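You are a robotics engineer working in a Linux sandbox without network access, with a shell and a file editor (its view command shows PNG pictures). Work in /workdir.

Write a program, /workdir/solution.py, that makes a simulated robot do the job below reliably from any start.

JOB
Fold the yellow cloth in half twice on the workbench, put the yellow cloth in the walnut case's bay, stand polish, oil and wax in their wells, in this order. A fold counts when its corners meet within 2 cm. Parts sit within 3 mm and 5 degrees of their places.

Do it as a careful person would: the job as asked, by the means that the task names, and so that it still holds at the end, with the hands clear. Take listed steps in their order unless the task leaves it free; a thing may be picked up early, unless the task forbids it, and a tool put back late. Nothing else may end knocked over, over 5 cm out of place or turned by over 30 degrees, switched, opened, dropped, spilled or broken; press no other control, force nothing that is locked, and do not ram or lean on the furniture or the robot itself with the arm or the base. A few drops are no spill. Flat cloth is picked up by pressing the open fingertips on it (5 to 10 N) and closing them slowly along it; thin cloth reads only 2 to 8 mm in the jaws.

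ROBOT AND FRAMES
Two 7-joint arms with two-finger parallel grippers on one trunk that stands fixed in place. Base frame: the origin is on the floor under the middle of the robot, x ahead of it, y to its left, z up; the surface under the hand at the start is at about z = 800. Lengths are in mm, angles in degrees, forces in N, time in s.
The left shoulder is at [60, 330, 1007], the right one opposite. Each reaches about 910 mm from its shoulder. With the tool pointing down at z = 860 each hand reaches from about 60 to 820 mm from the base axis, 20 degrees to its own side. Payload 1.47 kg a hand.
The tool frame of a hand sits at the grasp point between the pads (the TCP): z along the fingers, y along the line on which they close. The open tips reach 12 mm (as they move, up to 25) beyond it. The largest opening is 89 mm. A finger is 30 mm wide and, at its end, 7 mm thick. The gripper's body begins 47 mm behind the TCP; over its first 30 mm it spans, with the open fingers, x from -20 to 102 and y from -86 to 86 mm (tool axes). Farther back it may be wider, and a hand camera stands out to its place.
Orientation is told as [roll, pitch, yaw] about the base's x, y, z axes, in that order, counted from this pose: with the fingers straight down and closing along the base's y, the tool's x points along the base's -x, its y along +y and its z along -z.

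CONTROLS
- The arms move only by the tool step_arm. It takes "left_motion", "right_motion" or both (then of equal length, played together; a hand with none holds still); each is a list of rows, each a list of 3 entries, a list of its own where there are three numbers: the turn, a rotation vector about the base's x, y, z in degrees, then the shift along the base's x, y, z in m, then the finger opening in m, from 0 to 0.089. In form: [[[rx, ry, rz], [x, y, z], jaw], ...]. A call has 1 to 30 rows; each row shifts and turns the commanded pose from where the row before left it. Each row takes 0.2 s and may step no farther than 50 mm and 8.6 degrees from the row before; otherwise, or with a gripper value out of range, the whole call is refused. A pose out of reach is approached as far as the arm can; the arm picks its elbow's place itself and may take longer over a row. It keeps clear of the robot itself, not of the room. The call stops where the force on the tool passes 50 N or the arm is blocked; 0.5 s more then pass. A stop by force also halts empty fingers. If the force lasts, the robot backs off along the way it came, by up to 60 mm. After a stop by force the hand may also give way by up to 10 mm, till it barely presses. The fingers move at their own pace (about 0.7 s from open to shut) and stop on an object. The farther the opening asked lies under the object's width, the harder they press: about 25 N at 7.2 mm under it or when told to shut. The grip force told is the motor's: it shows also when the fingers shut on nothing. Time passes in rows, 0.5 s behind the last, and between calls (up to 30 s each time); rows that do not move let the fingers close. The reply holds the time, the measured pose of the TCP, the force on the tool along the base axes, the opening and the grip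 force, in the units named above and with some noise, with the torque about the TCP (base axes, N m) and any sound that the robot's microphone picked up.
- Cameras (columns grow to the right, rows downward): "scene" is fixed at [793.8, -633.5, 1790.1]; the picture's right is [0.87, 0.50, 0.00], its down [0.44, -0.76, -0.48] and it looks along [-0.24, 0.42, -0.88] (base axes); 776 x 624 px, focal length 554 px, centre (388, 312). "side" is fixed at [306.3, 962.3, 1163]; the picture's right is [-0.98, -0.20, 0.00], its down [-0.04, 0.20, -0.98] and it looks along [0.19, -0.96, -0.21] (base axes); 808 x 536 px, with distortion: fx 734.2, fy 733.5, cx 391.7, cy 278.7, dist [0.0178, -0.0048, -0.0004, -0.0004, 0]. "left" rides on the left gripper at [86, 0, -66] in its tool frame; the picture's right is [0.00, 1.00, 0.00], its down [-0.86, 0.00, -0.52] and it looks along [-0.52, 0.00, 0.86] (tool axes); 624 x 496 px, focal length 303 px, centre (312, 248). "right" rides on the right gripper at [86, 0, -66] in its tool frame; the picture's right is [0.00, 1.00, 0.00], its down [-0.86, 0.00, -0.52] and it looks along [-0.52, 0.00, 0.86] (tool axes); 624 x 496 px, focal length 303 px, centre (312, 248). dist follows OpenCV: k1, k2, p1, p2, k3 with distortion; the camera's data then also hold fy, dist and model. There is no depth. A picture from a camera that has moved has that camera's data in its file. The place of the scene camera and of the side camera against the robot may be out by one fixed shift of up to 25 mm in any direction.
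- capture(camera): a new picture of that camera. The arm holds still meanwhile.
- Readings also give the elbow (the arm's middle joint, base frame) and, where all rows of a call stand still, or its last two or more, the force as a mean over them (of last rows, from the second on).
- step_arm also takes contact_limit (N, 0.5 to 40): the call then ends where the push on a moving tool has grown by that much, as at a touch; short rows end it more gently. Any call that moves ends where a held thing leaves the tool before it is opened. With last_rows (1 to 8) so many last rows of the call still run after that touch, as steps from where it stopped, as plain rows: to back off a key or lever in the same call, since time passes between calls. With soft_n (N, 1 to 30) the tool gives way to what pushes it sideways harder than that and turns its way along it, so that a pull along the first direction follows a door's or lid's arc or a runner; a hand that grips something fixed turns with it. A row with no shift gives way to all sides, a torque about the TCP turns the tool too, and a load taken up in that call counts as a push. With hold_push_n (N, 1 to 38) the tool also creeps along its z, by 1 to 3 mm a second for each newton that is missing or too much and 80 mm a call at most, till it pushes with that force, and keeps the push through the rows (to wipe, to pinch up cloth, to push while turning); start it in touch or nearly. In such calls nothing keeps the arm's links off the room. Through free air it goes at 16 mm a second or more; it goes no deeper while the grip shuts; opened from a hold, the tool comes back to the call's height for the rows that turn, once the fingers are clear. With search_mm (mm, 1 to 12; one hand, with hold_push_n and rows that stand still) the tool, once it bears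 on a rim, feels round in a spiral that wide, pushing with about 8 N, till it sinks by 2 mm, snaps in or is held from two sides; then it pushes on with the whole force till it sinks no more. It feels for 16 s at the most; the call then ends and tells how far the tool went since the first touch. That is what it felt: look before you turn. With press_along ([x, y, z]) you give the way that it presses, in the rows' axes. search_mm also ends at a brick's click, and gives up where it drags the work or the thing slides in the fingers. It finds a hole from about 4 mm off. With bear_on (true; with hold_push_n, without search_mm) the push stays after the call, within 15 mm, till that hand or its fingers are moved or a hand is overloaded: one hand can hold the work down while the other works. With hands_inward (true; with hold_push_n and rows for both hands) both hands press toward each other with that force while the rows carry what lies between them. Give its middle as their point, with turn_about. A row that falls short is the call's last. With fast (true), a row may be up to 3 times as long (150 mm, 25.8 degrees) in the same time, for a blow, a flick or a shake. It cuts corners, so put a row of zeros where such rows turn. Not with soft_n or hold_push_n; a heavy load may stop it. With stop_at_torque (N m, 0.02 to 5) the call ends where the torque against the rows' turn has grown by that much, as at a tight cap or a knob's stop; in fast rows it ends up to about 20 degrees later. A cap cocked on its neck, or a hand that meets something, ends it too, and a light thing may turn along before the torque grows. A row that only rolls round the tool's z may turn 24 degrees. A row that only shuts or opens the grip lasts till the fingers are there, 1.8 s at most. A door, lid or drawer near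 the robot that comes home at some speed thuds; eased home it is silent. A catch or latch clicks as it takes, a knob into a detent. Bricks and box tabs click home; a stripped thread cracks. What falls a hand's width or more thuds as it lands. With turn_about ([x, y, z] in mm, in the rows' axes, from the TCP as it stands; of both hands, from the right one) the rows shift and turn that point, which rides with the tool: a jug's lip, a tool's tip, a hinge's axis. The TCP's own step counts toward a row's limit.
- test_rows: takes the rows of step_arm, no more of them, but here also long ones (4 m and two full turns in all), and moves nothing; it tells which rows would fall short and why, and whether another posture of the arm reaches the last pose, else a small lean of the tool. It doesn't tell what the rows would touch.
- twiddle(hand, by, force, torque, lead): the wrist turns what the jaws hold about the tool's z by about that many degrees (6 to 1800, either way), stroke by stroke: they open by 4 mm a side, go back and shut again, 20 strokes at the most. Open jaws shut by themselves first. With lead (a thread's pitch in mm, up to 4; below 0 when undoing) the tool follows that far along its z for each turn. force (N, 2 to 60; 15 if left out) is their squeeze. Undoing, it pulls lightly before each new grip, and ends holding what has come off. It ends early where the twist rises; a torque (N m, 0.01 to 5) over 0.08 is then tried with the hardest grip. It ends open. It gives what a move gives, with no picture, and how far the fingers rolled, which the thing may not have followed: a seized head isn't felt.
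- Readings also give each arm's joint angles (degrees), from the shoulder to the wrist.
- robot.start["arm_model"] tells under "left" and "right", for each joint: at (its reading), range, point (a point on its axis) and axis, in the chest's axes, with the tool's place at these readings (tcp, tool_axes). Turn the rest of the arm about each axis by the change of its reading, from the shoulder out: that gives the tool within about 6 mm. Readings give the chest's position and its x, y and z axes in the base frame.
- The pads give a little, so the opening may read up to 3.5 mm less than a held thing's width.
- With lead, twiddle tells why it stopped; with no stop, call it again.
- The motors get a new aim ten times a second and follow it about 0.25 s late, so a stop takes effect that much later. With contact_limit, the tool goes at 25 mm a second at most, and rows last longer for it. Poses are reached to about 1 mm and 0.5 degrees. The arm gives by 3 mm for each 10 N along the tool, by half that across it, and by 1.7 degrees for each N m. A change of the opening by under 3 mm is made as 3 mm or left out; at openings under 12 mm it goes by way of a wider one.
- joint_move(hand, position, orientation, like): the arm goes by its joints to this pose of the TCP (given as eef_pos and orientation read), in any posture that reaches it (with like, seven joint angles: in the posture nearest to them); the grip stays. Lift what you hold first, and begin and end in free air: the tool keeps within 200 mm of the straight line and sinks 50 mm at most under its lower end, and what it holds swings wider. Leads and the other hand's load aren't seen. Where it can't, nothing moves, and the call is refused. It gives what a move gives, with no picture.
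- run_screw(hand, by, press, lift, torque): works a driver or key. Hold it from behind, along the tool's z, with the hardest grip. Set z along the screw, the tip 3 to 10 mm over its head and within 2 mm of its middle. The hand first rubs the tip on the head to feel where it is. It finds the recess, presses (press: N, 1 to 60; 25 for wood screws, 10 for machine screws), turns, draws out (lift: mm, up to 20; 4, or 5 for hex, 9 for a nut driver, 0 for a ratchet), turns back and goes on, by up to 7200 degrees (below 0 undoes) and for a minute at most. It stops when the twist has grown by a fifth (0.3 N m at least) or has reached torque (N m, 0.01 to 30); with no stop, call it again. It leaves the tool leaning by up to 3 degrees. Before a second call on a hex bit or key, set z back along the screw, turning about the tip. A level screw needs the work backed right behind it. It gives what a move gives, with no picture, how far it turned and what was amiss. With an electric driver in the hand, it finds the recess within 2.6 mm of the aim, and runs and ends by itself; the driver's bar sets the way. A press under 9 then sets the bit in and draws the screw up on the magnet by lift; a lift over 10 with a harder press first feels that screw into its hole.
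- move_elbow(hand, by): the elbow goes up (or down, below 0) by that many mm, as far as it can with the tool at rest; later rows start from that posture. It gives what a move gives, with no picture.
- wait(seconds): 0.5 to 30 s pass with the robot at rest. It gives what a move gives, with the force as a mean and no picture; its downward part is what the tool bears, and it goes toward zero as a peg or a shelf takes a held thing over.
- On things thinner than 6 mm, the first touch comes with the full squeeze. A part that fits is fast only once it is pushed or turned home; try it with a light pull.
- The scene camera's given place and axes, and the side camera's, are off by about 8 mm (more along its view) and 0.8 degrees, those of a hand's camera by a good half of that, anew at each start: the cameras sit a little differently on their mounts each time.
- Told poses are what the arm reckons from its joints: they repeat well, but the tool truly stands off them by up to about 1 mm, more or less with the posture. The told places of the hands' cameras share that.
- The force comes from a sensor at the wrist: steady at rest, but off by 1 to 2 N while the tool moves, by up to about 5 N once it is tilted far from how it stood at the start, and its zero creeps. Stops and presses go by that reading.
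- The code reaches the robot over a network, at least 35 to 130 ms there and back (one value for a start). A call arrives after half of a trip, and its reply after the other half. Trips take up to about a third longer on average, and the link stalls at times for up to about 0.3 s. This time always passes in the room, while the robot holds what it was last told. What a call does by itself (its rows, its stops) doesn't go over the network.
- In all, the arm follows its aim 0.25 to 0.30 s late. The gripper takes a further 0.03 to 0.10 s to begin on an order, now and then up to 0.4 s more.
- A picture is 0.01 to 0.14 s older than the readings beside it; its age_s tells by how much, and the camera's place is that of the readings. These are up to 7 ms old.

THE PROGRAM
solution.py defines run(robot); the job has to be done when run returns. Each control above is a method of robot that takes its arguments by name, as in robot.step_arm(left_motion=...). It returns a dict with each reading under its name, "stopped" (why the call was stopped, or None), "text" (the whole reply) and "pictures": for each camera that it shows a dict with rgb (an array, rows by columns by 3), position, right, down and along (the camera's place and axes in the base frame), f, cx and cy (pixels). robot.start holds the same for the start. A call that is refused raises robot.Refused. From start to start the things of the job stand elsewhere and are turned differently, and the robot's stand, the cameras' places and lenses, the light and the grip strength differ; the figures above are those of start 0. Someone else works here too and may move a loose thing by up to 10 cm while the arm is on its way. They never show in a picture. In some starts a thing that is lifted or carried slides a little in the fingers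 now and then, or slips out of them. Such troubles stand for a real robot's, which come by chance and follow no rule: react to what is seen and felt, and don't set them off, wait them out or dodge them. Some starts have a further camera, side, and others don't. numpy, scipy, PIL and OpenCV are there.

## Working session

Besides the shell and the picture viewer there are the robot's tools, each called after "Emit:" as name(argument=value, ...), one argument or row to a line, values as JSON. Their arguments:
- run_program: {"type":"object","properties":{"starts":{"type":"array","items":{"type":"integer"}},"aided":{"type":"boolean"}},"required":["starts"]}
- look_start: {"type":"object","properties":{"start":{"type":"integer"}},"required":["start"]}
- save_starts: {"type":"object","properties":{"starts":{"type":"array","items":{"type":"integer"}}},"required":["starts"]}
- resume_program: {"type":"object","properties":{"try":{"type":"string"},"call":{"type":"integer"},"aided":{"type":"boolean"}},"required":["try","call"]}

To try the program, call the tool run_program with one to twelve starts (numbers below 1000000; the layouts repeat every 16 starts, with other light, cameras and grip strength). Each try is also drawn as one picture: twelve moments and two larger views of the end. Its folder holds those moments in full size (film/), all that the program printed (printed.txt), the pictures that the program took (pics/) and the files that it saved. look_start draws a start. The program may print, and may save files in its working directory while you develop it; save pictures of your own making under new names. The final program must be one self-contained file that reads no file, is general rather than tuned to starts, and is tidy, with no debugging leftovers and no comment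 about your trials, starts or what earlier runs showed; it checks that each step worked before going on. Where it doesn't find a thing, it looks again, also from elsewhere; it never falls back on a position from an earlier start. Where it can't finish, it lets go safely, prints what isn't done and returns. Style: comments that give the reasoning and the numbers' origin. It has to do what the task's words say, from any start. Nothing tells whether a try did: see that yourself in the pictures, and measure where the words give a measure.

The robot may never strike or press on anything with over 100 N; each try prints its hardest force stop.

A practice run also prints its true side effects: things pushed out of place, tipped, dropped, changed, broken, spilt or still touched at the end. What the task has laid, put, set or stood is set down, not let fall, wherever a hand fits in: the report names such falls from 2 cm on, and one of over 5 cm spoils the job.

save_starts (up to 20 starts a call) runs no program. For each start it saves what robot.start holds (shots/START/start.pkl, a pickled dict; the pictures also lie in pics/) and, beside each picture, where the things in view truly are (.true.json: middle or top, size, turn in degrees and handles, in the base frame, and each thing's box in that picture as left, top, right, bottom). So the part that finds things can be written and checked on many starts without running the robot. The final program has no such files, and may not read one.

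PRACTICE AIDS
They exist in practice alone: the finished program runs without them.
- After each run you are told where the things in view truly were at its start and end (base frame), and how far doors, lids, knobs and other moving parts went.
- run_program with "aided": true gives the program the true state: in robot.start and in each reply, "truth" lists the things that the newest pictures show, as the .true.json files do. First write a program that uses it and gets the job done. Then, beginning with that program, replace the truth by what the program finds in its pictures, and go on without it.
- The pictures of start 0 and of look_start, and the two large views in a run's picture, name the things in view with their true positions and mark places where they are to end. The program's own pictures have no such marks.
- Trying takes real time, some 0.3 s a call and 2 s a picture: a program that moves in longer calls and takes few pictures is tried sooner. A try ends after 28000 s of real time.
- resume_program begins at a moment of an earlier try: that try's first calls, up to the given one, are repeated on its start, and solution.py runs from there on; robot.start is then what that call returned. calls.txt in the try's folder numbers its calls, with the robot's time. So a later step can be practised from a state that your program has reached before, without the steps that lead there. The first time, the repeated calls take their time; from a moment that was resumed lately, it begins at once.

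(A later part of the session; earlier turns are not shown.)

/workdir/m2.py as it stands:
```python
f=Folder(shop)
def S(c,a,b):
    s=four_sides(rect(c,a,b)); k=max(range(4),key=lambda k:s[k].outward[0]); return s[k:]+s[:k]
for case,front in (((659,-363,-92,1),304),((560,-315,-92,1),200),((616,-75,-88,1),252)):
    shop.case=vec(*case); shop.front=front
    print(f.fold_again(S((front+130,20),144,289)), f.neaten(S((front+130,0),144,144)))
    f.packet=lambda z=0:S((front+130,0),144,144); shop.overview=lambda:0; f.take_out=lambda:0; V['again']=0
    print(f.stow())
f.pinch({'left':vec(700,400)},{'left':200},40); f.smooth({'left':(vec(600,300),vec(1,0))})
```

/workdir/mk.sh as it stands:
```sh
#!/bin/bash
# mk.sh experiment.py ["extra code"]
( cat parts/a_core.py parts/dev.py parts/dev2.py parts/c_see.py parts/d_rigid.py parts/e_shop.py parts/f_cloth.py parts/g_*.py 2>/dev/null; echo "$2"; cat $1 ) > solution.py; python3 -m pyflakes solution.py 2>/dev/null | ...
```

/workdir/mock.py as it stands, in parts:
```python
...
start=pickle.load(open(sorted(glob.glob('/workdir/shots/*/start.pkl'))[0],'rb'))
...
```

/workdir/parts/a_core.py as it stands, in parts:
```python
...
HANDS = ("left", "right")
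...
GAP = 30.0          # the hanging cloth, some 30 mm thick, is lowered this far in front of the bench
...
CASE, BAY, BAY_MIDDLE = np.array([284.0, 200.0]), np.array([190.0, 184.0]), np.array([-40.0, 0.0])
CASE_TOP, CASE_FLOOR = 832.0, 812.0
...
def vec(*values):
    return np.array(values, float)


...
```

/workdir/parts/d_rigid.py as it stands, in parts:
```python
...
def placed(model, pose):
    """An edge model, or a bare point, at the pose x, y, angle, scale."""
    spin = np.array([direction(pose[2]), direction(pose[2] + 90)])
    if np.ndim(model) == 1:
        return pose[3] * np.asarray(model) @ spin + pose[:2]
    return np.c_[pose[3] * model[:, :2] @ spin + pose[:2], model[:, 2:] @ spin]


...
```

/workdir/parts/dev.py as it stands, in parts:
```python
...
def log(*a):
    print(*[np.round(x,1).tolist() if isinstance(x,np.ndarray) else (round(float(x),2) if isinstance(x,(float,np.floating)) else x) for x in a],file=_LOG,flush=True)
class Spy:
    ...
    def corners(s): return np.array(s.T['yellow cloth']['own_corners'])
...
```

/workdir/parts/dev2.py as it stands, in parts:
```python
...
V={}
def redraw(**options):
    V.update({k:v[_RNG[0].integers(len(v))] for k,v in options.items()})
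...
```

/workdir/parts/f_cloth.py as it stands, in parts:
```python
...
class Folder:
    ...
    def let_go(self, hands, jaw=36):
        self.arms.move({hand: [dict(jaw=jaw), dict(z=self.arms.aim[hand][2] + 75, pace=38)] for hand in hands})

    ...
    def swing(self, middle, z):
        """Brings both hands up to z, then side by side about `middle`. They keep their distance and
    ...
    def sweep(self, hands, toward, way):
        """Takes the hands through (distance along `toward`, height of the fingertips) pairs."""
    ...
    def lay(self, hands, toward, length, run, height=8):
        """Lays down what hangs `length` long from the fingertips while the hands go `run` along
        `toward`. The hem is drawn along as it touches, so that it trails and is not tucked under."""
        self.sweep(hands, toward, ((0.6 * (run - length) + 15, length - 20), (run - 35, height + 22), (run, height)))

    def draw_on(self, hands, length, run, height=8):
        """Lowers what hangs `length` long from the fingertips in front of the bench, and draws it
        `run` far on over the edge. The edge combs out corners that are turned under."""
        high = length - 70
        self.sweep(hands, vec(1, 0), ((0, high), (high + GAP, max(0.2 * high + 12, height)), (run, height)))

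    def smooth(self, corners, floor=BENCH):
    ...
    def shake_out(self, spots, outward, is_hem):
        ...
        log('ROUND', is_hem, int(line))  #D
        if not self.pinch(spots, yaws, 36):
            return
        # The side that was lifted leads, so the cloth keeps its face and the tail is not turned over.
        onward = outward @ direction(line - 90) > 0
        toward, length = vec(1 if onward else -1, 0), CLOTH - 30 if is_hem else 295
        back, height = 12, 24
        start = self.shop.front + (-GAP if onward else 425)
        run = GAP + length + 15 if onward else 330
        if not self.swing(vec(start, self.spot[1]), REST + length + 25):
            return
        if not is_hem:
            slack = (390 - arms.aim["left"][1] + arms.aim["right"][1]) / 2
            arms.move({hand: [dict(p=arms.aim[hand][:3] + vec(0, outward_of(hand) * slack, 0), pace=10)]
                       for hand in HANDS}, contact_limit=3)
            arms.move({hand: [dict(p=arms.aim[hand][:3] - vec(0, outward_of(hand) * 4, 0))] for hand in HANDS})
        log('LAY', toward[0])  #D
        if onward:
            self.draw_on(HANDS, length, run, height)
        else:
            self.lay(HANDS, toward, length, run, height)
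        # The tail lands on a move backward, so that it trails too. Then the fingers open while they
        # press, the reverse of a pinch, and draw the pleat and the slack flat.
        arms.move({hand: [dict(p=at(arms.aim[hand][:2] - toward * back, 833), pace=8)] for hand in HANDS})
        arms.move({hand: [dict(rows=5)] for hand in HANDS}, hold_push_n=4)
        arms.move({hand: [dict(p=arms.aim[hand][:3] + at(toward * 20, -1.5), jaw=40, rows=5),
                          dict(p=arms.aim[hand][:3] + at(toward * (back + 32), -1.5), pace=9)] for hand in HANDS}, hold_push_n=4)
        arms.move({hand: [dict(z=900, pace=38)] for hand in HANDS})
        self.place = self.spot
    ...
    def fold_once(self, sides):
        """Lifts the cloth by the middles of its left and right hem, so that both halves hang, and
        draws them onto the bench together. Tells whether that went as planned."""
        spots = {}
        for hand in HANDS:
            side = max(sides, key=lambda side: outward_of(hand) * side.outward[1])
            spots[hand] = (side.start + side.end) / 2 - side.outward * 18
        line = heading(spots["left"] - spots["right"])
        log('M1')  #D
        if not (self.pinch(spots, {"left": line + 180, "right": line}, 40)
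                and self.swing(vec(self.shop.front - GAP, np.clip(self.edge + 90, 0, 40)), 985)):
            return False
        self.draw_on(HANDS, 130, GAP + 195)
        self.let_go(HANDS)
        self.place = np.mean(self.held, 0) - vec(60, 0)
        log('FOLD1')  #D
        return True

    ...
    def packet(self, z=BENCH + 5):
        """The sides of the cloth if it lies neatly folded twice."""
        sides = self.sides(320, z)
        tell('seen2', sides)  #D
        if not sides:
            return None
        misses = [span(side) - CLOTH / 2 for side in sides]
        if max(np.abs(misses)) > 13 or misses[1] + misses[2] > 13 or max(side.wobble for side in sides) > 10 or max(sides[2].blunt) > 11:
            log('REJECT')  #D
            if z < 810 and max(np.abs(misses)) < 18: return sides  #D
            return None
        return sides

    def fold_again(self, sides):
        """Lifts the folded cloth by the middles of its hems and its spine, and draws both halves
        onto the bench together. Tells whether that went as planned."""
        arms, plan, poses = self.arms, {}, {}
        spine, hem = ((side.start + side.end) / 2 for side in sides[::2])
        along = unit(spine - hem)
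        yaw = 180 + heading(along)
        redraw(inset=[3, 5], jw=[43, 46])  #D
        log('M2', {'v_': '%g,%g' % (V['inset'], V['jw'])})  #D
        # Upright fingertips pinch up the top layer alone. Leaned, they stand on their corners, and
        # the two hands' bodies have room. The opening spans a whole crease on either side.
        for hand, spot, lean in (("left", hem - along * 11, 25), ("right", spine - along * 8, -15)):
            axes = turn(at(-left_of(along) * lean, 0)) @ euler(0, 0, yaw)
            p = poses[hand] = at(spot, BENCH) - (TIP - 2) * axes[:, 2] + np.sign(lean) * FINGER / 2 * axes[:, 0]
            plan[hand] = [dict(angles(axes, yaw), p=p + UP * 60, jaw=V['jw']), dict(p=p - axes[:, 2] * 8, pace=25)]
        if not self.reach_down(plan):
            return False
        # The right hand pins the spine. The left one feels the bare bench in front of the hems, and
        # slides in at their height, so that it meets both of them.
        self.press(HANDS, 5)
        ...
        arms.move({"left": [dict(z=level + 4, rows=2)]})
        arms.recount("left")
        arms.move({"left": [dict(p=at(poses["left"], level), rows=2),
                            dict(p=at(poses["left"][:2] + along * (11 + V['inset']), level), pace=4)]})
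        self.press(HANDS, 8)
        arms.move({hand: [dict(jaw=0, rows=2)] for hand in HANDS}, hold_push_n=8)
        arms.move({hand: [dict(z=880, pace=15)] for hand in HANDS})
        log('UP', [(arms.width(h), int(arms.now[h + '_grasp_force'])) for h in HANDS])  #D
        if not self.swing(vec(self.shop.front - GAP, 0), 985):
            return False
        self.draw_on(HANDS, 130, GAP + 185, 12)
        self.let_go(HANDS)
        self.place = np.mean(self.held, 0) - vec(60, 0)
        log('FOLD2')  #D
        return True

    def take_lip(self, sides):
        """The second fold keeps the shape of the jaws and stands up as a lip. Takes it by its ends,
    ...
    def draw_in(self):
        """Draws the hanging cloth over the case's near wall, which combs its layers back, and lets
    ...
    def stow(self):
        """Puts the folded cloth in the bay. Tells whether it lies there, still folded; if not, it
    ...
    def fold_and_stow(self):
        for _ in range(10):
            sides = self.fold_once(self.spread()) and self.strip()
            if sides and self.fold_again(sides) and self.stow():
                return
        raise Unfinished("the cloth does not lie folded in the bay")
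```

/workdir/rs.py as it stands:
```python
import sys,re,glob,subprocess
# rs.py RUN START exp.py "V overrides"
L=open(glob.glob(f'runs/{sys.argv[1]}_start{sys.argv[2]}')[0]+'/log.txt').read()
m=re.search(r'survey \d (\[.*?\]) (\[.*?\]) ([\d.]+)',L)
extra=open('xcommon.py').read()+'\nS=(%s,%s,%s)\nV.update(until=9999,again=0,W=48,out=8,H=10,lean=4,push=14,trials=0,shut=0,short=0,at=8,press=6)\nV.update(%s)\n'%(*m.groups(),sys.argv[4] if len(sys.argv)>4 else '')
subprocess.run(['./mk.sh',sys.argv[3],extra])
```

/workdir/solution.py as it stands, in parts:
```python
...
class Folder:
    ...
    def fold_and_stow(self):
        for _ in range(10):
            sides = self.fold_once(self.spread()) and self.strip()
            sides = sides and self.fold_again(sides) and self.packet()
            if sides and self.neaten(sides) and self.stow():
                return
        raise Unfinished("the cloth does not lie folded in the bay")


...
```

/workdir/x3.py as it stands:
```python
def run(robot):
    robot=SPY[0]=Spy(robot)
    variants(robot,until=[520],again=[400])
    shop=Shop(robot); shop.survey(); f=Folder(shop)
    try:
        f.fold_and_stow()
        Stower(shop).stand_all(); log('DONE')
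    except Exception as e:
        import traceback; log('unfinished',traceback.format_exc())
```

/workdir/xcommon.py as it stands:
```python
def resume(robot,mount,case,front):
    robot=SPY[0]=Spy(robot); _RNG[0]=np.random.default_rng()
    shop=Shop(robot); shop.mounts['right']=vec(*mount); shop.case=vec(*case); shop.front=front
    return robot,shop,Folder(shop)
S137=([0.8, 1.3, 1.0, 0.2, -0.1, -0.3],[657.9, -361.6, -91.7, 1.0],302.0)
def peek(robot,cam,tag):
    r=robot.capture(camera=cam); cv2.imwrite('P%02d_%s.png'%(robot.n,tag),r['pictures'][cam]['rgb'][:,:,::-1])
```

```bash
cd /workdir && grep -n -A4 -B1 "^FOLD2" runs/059_start203/log.txt | cut -c1-170; grep -n -A3 -B1 "^FOLD2" runs/059_start207/log.txt | cut -c1-170 | head -6; sed -i 's/, f.neaten(S((front+130,0),144,144))//' m2.py && python3 mock.py m2.py | tail -12 | cut -c1-200
cat > x11.py <<'E'
def note(robot,tag,cam='scene'):
    peek(robot,cam,tag); C=robot.corners(); log('NOTE',tag,'G%d'%np.linalg.norm(C[:,None]-C,axis=2).max(),(C-C.mean(0)*[1,1,0]-[0,0,800]).round().astype(int).tolist(),C.mean(0)[:2])
def run(robot):
    robot,shop,f=resume(robot,*S); log(V)
    f.place=vec(S[2]+125,0)
    sides=f.packet() or f.sides(320); note(robot,'packet','right')
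    if f.take_lip(sides):
        note(robot,'hang','left')
        f.draw_in()
        f.packet(CASE_FLOOR+6); note(robot,'bay','right'); log('bay',placed(BAY_MIDDLE,shop.case)); peek(robot,'side','end') if 'side' in robot.start['pictures'] else 0
E
python3 rs.py 059 203 x11.py ""
```

```text
114-#86 t=212.3(8s) l[437.0, 59.6, 911.7] [0, 25, 90] F[-0.2, 0.2, -0.5] w35.6 g0| r[437.9, -58.7, 910.8] [0, -15, 90] F[-0.1, 0.3, -0.3] w36.1 g0| 
115:FOLD2
116-#87 t=215.3(3s) l[330.4, 331.0, 1079.4] [0, 0, 90] F[-0.2, 0.2, -0.5] w35.6 g0| r[315.2, 0.2, 1036.5] [0, 17, 180] F[0.2, 0.1, -0.3] w88.8 g0| 
117-#88 cap right [[306, 64, 805], [304, 63, 803], [304, 63, 802], [319, 64, 801]] 0.25 816.0
118-  dist 10:3 20:3 21:1 30:13 31:15 32:15
119-seen2 [143, 148, 146, 146] [0, 0, 0, 0] [1, 4, 1, 1] 0
150-#113 t=267.8(6s) l[384.3, 59.9, 913.6] [0, 25, 90] F[0.6, 0.5, -0.4] w36.3 g0| r[382.4, -59.7, 911.0] [0, -15, 90] F[0.2, 1.0, -0.2] w35.5 g0| 
151:FOLD2
152-#114 t=270.8(3s) l[331.4, 329.2, 1081.8] [0, 0, 89] F[0.3, 0.0, -0.1] w36.3 g0| r[260.2, 0.2, 1036.5] [0, 17, -180] F[0.2, -0.2, -0.4] w88.8 g0| 
153-#115 cap right [[251, 63, 801], [253, 63, 803], [265, 66, 801], [252, 61, 801]] 0.26 818.0
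154-  dist 10:2 20:14 21:12 30:2 31:3 32:13
--
True
False
True
False
True
False
```

Emit:
resume_program(
  try="059_start203",
  call=86,
  aided=true,
)

```text
start 203: the program crashed; ended at 216 s after 3 calls; force stops 0; side effects: none; picture: runs/060_start203/film.png
truly, at the start (base frame, mm): yellow cloth middle [626.0, 340.0, 820.0], its own corners [[664.0, 367.0, 801.0], [594.0, 449.0, 811.0], [676.0, 392.0, 819.0], [563.0, 245.0, 804.0]], 24% lying open; workbench top [510.0, 20.0, 802.0], turned -90.0 degrees; walnut case's bay top [627.0, -177.0, 812.0], turned -91.0 degrees; walnut case middle [626.0, -217.0, 818.0], turned -91.0 degrees; guitar polish bottle middle [694.0, -414.0, 854.0], turned -88.0 degrees; fretboard oil bottle middle [619.0, -412.0, 846.0], turned -85.0 degrees; fret wax tin middle [544.0, -410.0, 822.0], turned -91.0 degrees; plywood board middle [678.0, -751.0, 977.0], turned -91.0 degrees; grip mat middle [685.0, -765.0, 972.0], its own corners [[552.0, -560.0, 972.0], [552.0, -961.0, 972.0], [760.0, -974.0, 972.0], [850.0, -560.0, 972.0]], 100% lying open; drill chuck middle [700.0, -750.0, 1132.0], turned to -0.2 degrees (shut 0.0, open 360.0); drill press table middle [695.0, -757.0, 954.0], slid to 0.0 (shut 0.0, open 40.0); drill quill middle [700.0, -750.0, 1240.0], slid to 48.6 (shut 0.0, open 60.0)
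truly, at the end (base frame, mm): yellow cloth middle [377.0, -6.0, 803.0], its own corners [[306.0, 64.0, 805.0], [304.0, 63.0, 803.0], [304.0, 63.0, 802.0], [319.0, 64.0, 801.0]], 25% lying open; workbench top [510.0, 20.0, 802.0], turned -90.0 degrees; walnut case's bay top [627.0, -177.0, 812.0], turned -92.0 degrees; walnut case middle [626.0, -217.0, 818.0], turned -92.0 degrees; guitar polish bottle middle [694.0, -414.0, 854.0], turned -88.0 degrees; fretboard oil bottle middle [619.0, -412.0, 846.0], turned -85.0 degrees; fret wax tin middle [544.0, -410.0, 822.0], turned -92.0 degrees; vise jaw middle [258.0, 630.0, 858.0], slid to 80.0 (shut 0.0, open 90.0); vise handle middle [171.0, 630.0, 840.0], turned to 7200.0 degrees (shut 0.0, open 8100.0); left bench drawer middle [472.0, 250.0, 678.0], slid to 0.0 (shut 0.0, open 340.0)
truly, parts that move: drill chuck turns from 0 (shut) to 360 (open) degrees: -0.2 at the start, -0.2 to -0.2 on the way, -0.2 at the end; drill press table slides from 0 (shut) to 40 (open) mm: 0 at the start, 0 to 0 on the way, 0 at the end; drill quill slides from 0 (shut) to 60 (open) mm: 48.6 at the start, 48.6 to 48.6 on the way, 48.6 at the end; left bench drawer slides from 0 (shut) to 340 (open) mm: 0 at the start, 0 to 0 on the way, 0 at the end; right bench drawer slides from 0 (shut) to 340 (open) mm: 0 at the start, 0 to 0 on the way, 0 at the end; vise jaw slides from 0 (shut) to 90 (open) mm: 80 at the start, 80 to 80 on the way, 80 at the end; vise handle turns from 0 (shut) to 8100 (open) degrees: 7200 at the start, 7200 to 7200 on the way, 7200 at the end
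Traceback (most recent call last):
  File "solution.py", line 1403, in run
    if f.take_lip(sides):
       ~~~~~~~~~~^^^^^^^
  File "solution.py", line 1137, in take_lip
    spots = {"left": fold.end - across * V['li'], "right": fold.start + across * V['rj']}
                                         ~^^^^^^
KeyError: 'li'
```

```bash
cd /workdir && cut -c1-200 runs/060_*/log.txt | grep -v dist; cat crop.py
```

```text
{'until': 9999, 'again': 0, 'W': 48, 'out': 8, 'H': 10, 'lean': 4, 'push': 14, 'trials': 0, 'shut': 0, 'short': 0, 'at': 8, 'press': 6}
#1 t=215.3(4s) l[330.1, 329.9, 1079.9] [0, 0, 90] F[0.1, -0.4, -0.3] w35.6 g0| r[314.3, -0.5, 1037.2] [0, 17, -180] F[0.2, 0.0, -0.1] w88.8 g0| 
#2 cap right [[306, 64, 805], [304, 63, 803], [304, 63, 802], [319, 64, 801]] 0.25 816.0
seen2 [143, 148, 147, 146] [1, 0, 0, 0] [1, 4, 2, 1] -1
#3 cap right [[306, 64, 805], [304, 63, 803], [304, 63, 802], [319, 64, 801]] 0.25 816.0
NOTE packet G15 [[-2, 0, 5], [-4, 0, 3], [-4, 0, 2], [11, 0, 1]] [308.2, 63.5]
import sys,glob,cv2,mont
d=glob.glob('runs/%s_*'%sys.argv[1])[0]; ims=[];lab=[]
for f in sorted(glob.glob(d+'/P*.png')):
    im=cv2.imread(f)
    if im.shape[1]==776: x,y=int(sys.argv[2]),int(sys.argv[3]); im=cv2.resize(im[y:y+200,x:x+250],None,fx=1.6,fy=1.6,interpolation=cv2.INTER_CUBIC)
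    else: im=im[30:350,112:512]
    ims.append(im); lab.append(f.split('/')[-1][:-4])
mont.mont(ims,4,'v/a.png',1.0,lab)
```

```bash
cd /workdir && sed -i 's/^V={}$/V=dict(li=16,rj=18,back=10,lw=40,hov=4,goal=50,end=8)/' parts/dev2.py && grep -n "^V=" parts/dev*.py && python3 mock.py m2.py | tail -3 | cut -c1-200; sed -n 1,60p mock.py | head -50; python3 rs.py 059 203 x11.py ""
```

```text
parts/dev2.py:15:V=dict(li=16,rj=18,back=10,lw=40,hov=4,goal=50,end=8)
True
import pickle,glob,os,sys,numpy as np,geo
src=open('/workdir/solution.py').read(); os.makedirs('/tmp/mock',exist_ok=True)
start=pickle.load(open(sorted(glob.glob('/workdir/shots/*/start.pkl'))[0],'rb'))
pic=geo.load_pic(sorted(glob.glob('/workdir/runs/015_start16/pics/*right.png'))[-1])
os.chdir('/tmp/mock'); exec(src)
class Mock:
    class Refused(Exception): pass
    def __init__(s):
        s.start=start; s.st={k:v for k,v in start.items() if k!='pictures'}; s.held=4.0
        s.P={h:[vec(*start[h+'_eef_pos']),euler(*start[h+'_orientation'])] for h in HANDS}
    def reply(s): return dict(s.st,stopped=None,text='')
    def step_arm(s,**kw):
        for h in HANDS:
            R=kw.get(h+'_motion',[]); assert len(R)<=30
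            for t,d,j in R:
                k=3 if kw.get('fast') else 1
                assert np.linalg.norm(t)<=8.6*k and np.linalg.norm(d)<=0.05*k and 0<=j<=0.089,(t,d,j)
                s.P[h]=[s.P[h][0]+vec(*d)*1000,turn(t)@s.P[h][1]]; s.st[h+'_gripper_width']=round(max(j*1000,s.held),1)
            s.st[h+'_eef_pos']=s.P[h][0].round(1).tolist(); s.st[h+'_orientation']=Rotation.from_matrix(s.P[h][1]@DOWN).as_euler('xyz',degrees=True).round(1).tolist()
        s.st['time']+=0.2*max(len(kw.get(h+'_motion',[])) for h in HANDS)+0.5
        return s.reply()
    def wait(s,seconds): return s.reply()
    def capture(s,camera): return dict(s.reply(),pictures={camera:pic})
def rect(c,a,b,ang=0):
    m=np.zeros((900,900),np.uint8); G=Grid(c,449.5); d=direction(ang); e=left_of(d)
    cv2.fillPoly(m,[G.cells([vec(*c)+d*a/2*i+e*b/2*j for i,j in ((1,1),(1,-1),(-1,-1),(-1,1))]).astype(np.int32)],1); return evenly(outlines(G,m)[0])
m=Mock(); robot=SPY[0]=Spy(m); variants(robot,until=[0])
shop=Shop(robot); shop.case=vec(558,-314,-92,1); shop.front=200; shop.mounts['right']=pickle.load(open('/workdir/v/calib.pkl','rb'))['runs/015_start16']
exec(open('/workdir/'+sys.argv[1]).read())Traceback (most recent call last):
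  File "/workdir/mock.py", line 29, in <module>
    exec(open('/workdir/'+sys.argv[1]).read())
    ~~~~^^^^^^^^^^^^^^^^^^^^^^^^^^^^^^^^^^^^^^
  File "<string>", line 8, in <module>
  File "<string>", line 1179, in stow
  File "<string>", line 1137, in take_lip
KeyError: 'li'
```

Emit:
resume_program(
  try="059_start203",
  call=86,
  aided=true,
)

```text
start 203: the program ran to its end; ended at 236 s after 13 calls; force stops 0; side effects: none; picture: runs/061_start203/film.png
truly, at the start (base frame, mm): yellow cloth middle [626.0, 340.0, 820.0], its own corners [[664.0, 367.0, 801.0], [594.0, 449.0, 811.0], [676.0, 392.0, 819.0], [563.0, 245.0, 804.0]], 24% lying open; workbench top [510.0, 20.0, 802.0], turned -90.0 degrees; walnut case's bay top [627.0, -177.0, 812.0], turned -91.0 degrees; walnut case middle [626.0, -217.0, 818.0], turned -91.0 degrees; guitar polish bottle middle [694.0, -414.0, 854.0], turned -88.0 degrees; fretboard oil bottle middle [619.0, -412.0, 846.0], turned -85.0 degrees; fret wax tin middle [544.0, -410.0, 822.0], turned -91.0 degrees; plywood board middle [678.0, -751.0, 977.0], turned -91.0 degrees; grip mat middle [685.0, -765.0, 972.0], its own corners [[552.0, -560.0, 972.0], [552.0, -961.0, 972.0], [760.0, -974.0, 972.0], [850.0, -560.0, 972.0]], 100% lying open; drill chuck middle [700.0, -750.0, 1132.0], turned to -0.2 degrees (shut 0.0, open 360.0); drill press table middle [695.0, -757.0, 954.0], slid to 0.0 (shut 0.0, open 40.0); drill quill middle [700.0, -750.0, 1240.0], slid to 48.6 (shut 0.0, open 60.0)
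truly, at the end (base frame, mm): yellow cloth middle [614.0, -166.0, 815.0], its own corners [[545.0, -95.0, 818.0], [545.0, -93.0, 814.0], [547.0, -90.0, 814.0], [551.0, -95.0, 813.0]], 26% lying open; workbench top [510.0, 20.0, 802.0], turned -90.0 degrees; walnut case's bay top [627.0, -177.0, 812.0], turned -92.0 degrees; walnut case middle [626.0, -217.0, 818.0], turned -92.0 degrees; guitar polish bottle middle [694.0, -414.0, 854.0], turned -88.0 degrees; fretboard oil bottle middle [619.0, -412.0, 846.0], turned -85.0 degrees; fret wax tin middle [544.0, -410.0, 822.0], turned -92.0 degrees; cardboard sheet middle [689.0, -139.0, 802.0], turned -91.0 degrees; steel threaded insert middle [773.0, -271.0, 810.0], turned -72.0 degrees; brass threaded insert middle [805.0, -187.0, 810.0], turned -72.0 degrees; pencil middle [829.0, -53.0, 808.0], turned -84.0 degrees; long hex key middle [770.0, -407.0, 814.0], turned -14.0 degrees; black neck bolt middle [808.0, 118.0, 840.0], turned -100.0 degrees; maple offcut middle [925.0, -185.0, 809.0], turned -97.0 degrees; mahogany trial block middle [808.0, 118.0, 818.0], turned -100.0 degrees
truly, parts that move: drill chuck turns from 0 (shut) to 360 (open) degrees: -0.2 at the start, -0.2 to -0.2 on the way, -0.2 at the end; drill press table slides from 0 (shut) to 40 (open) mm: 0 at the start, 0 to 0 on the way, 0 at the end; drill quill slides from 0 (shut) to 60 (open) mm: 48.6 at the start, 48.6 to 48.6 on the way, 48.6 at the end; vise jaw slides from 0 (shut) to 90 (open) mm: 80 at the start, 80 to 80 on the way, 80 at the end; vise handle turns from 0 (shut) to 8100 (open) degrees: 7200 at the start, 7200 to 7200 on the way, 7200 at the end
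```

```bash
cd /workdir && cut -c1-200 runs/061_*/log.txt | grep -v dist | tail -n +6; python3 crop.py 061 300 130
```

```text
NOTE packet G15 [[-2, 0, 5], [-4, 0, 3], [-4, 0, 2], [11, 0, 1]] [308.2, 63.5]
#4 t=219.6(7s) l[443.5, 60.2, 832.7] [0, 25, 89] F[-0.5, 0.3, -0.3] w38.9 g0| r[441.9, -65.7, 832.6] [0, -15, 89] F[0.0, 0.3, -0.2] w39.6 g0| 
#5 t=221.6(19s) l[442.7, 59.9, 832.9] [0, 25, 89] F[-0.2, 0.3, -0.2] w2.8 g28| r[441.8, -65.8, 832.9] [0, -15, 89] F[-0.1, 0.2, 0.8] w2.3 g28| 
#6 t=222.8(15s) l[438.6, 59.4, 862.7] [0, 25, 89] F[-0.7, 0.1, -0.6] w2.3 g28| r[436.0, -65.6, 862.1] [0, -15, 89] F[-0.1, 0.3, -0.6] w2.3 g28| 
LIP [(2.3, 27), (2.3, 27)]
#7 t=224.7(21s) l[389.0, 61.0, 978.4] [0, 25, 89] F[-1.0, 0.3, -0.6] w2.3 g27| r[385.9, -65.5, 977.2] [0, -15, 89] F[0.1, 0.5, -0.2] w2.3 g28| 
#8 cap left [[382, 63, 816], [389, 64, 813], [389, 67, 813], [391, 59, 815]] 0.06 963.0
NOTE hang G9 [[-6, 0, 16], [1, 1, 13], [1, 4, 13], [3, -4, 15]] [387.8, 63.2]
#9 t=229.9(55s) l[678.3, -103.4, 849.2] [0, 25, 88] F[-0.2, 0.2, -0.5] w2.8 g28| r[674.9, -229.0, 848.8] [0, -15, 88] F[-0.3, 0.2, 0.0] w2.3 g28| 
DRAWN True [(2.8, 27), (2.3, 28)]
#10 t=231.7(11s) l[678.4, -103.3, 924.1] [-3, 26, 87] F[-0.3, 0.2, -0.3] w35.6 g0| r[675.0, -228.2, 923.7] [0, -15, 88] F[0.1, 0.5, 0.0] w35.6 g0| 
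#11 t=235.6(5s) l[329.6, 198.8, 1080.2] [0, 0, 88] F[-0.2, 0.1, -0.3] w35.6 g0| r[558.9, -167.4, 1051.1] [0, 17, -180] F[0.0, 0.1, -0.1] w88.8 g0| 
#12 cap right [[545, -95, 818], [545, -93, 814], [547, -90, 814], [551, -95, 813]] 0.26 826.0
seen2 [144, 150, 147, 147] [1, 0, 1, 0] [0, 5, 3, 2] -2
#13 cap right [[545, -95, 818], [545, -93, 814], [547, -90, 814], [551, -95, 813]] 0.26 826.0
NOTE bay G7 [[-2, -2, 18], [-2, 0, 14], [0, 3, 14], [4, -2, 13]] [547.0, -93.2]
bay [626.7, -176.9]
```

View /workdir/v/a.png

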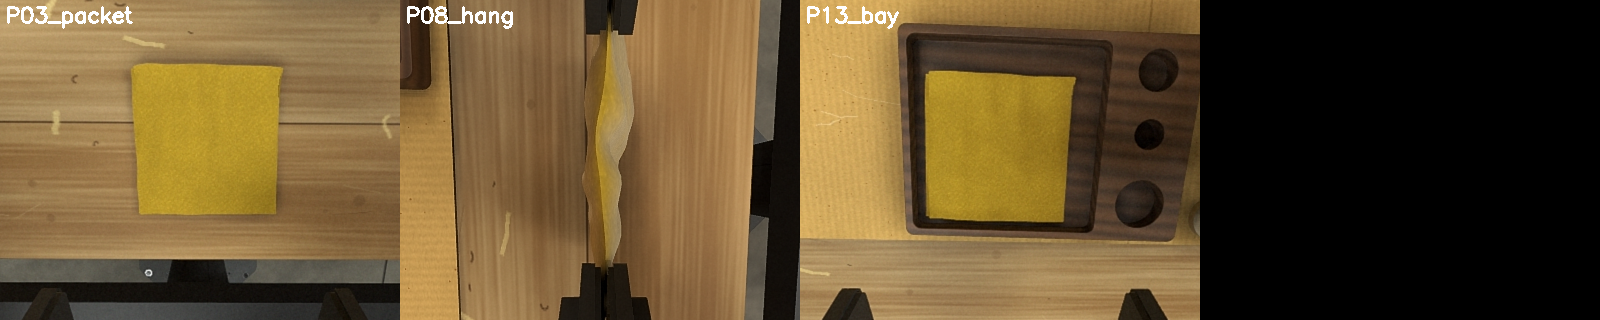

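```bash
cd /workdir && python3 - <<'E'
s=open('parts/f_cloth.py').read()
s=s.replace('''    def draw_on(self, hands, length, run, height=8):
        """Lowers what hangs `length` long from the fingertips in front of the bench, and draws it
        `run` far on over the edge. The edge combs out corners that are turned under."""
        high = length - 70
        self.sweep(hands, vec(1, 0), ((0, high), (high + GAP, max(0.2 * high + 12, height)), (run, height)))
''','''    def draw_on(self, high, depth, height=8):
        """Lowers the hanging cloth in front of the bench until the fingertips are `high` above it,
        and draws it over the edge to `depth` behind. The edge combs out corners that are turned under."""
        gap = self.shop.front - np.mean([self.arms.aim[hand][0] for hand in HANDS])
        self.sweep(HANDS, vec(1, 0), ((0, high), (gap + high, max(0.2 * high + 12, height)), (gap + depth, height)))
''')
s=s.replace('''        run = GAP + length + 15 if onward else 330
''','')
s=s.replace('''            self.draw_on(HANDS, length, run, height)
        else:
            self.lay(HANDS, toward, length, run, height)''','''            self.draw_on(length - 70, length + 15, height)
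        else:
            self.lay(HANDS, toward, length, 330, height)''')
s=s.replace("self.draw_on(HANDS, 130, GAP + 195)","self.draw_on(60, 195)")
s=s.replace('''        if not self.swing(vec(self.shop.front - GAP, 0), 985):
            return False
        self.draw_on(HANDS, 130, GAP + 185, 12)
        self.let_go(HANDS)
        self.place = np.mean(self.held, 0) - vec(60, 0)
        log('FOLD2')  #D
        return True
''','''        return self.lay_packet()

    def lay_packet(self):
        """Draws the cloth that hangs by its second fold onto the bench. Its four layers splay, so
        they are lowered well clear of the edge."""
        if not self.swing(vec(self.shop.front - GAP - 18, 0), 985):
            return False
        self.draw_on(80, 185, 12)
        self.let_go(HANDS)
        self.place = np.mean(self.held, 0) - vec(60, 0)
        log('FOLD2')  #D
        return True
''')
s=s.replace('''            if sides and self.fold_again(sides) and self.stow():
''','''            sides = sides and self.fold_again(sides) and self.packet()
            log('NEATEN')  #D
            if sides and self.take_lip(sides) and self.lay_packet() and self.stow():
''')
s=s.replace('("right", spine - along * 8, -15)):','("right", spine - along * V[\'ri\'], -15)):')
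s=s.replace("redraw(inset=[3, 5], jw=[43, 46])  #D","redraw(inset=[4], ri=[4, 8], jw=[43, 46])  #D")
s=s.replace("'%g,%g' % (V['inset'], V['jw'])","'%g,%g' % (V['ri'], V['jw'])")
s=s.replace("if z < 810 and max(np.abs(misses)) < 18: return sides  #D","if z < 810 and max(np.abs(misses)) < 22: return sides  #D")
open('parts/f_cloth.py','w').write(s)
E
sed -i 's/goal=50/goal=54/' parts/dev2.py; cat an9.py; sed -i 's/^    print(f.stow())/    print(f.stow(), f.take_lip(f.packet()), f.lay_packet())/' m2.py; echo "f.shake_out({'left':vec(500,200),'right':vec(500,-60)},vec(1,0),True); f.shake_out({'left':vec(500,200),'right':vec(500,-60)},vec(-1,0),False); print(f.fold_once(S((400,100),289,289)))" >> m2.py; ./mk.sh x3.py; python3 mock.py m2.py
```

```text
import sys,glob,re,ast,numpy as np
# per fold: truth before M1, after M1, after M2, after stow
def corners(l):
    m=re.search(r'cap \w+ (\[\[.*?\]\]) ([\d.]+) ([\d.]+)',l); return (np.array(ast.literal_eval(m.group(1)),float),float(m.group(3))) if m else None
for d in sorted(glob.glob(f'runs/{sys.argv[1]}_start*')):
    L=open(d+'/log.txt').read().split('\n'); out=[]; t=0; tag=None; C=None
    for l in L:
        m=re.match(r'#\d+ t=([\d.]+)',l)
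        if m:
            t=float(m.group(1))
            if 'force' in l and 'passed' in l: out.append('!F')
            continue
        c=corners(l)
        if c: C,top=c; continue
        if l=='M1': out.append('\n   t%d'%t)
        elif l.startswith('seen1'):
            D=np.linalg.norm(C[:,None]-C,axis=2); o=np.argsort(C[:,1]); a,b=C[o[0]]-C[o[1]],C[o[3]]-C[o[2]]
            out.append('S1 '+re.sub(r'[, ]+',' ',l[6:])+' g(%d,%d)(%d,%d)'%(a[0],a[1],b[0],b[1]))
        elif l.startswith('M2'): out.append('\n      M2 '+l.split("'")[3])
        elif l.startswith(('SHUT','UP','SCOOP')): out.append(l.split(' ')[0][0]+re.sub(r'[, ]+',' ',l[l.index('['):]).replace('[','').replace(']','').replace(') (','|').replace('(','').replace(')',''))
        elif l.startswith('DRAWN'): out.append('D'+l[6])
        elif l.startswith('seen2'):
            D=np.linalg.norm(C[:,None]-C,axis=2); out.append('S2 '+re.sub(r'[, ]+',' ',l[6:])+' G%d top%d'%(D.max(),top-800))
        elif l in('REJECT','TAKEBACK','TAKEOUT','DONE'): out.append(l[:5])
        elif l in('NEATEN','CARRY','STOWED'): out.append(('\n        ' if l!='STOWED' else '')+l)
    print(d[-3:],' '.join(out))
True
False True True
True
False True True
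True
False True True
True
```

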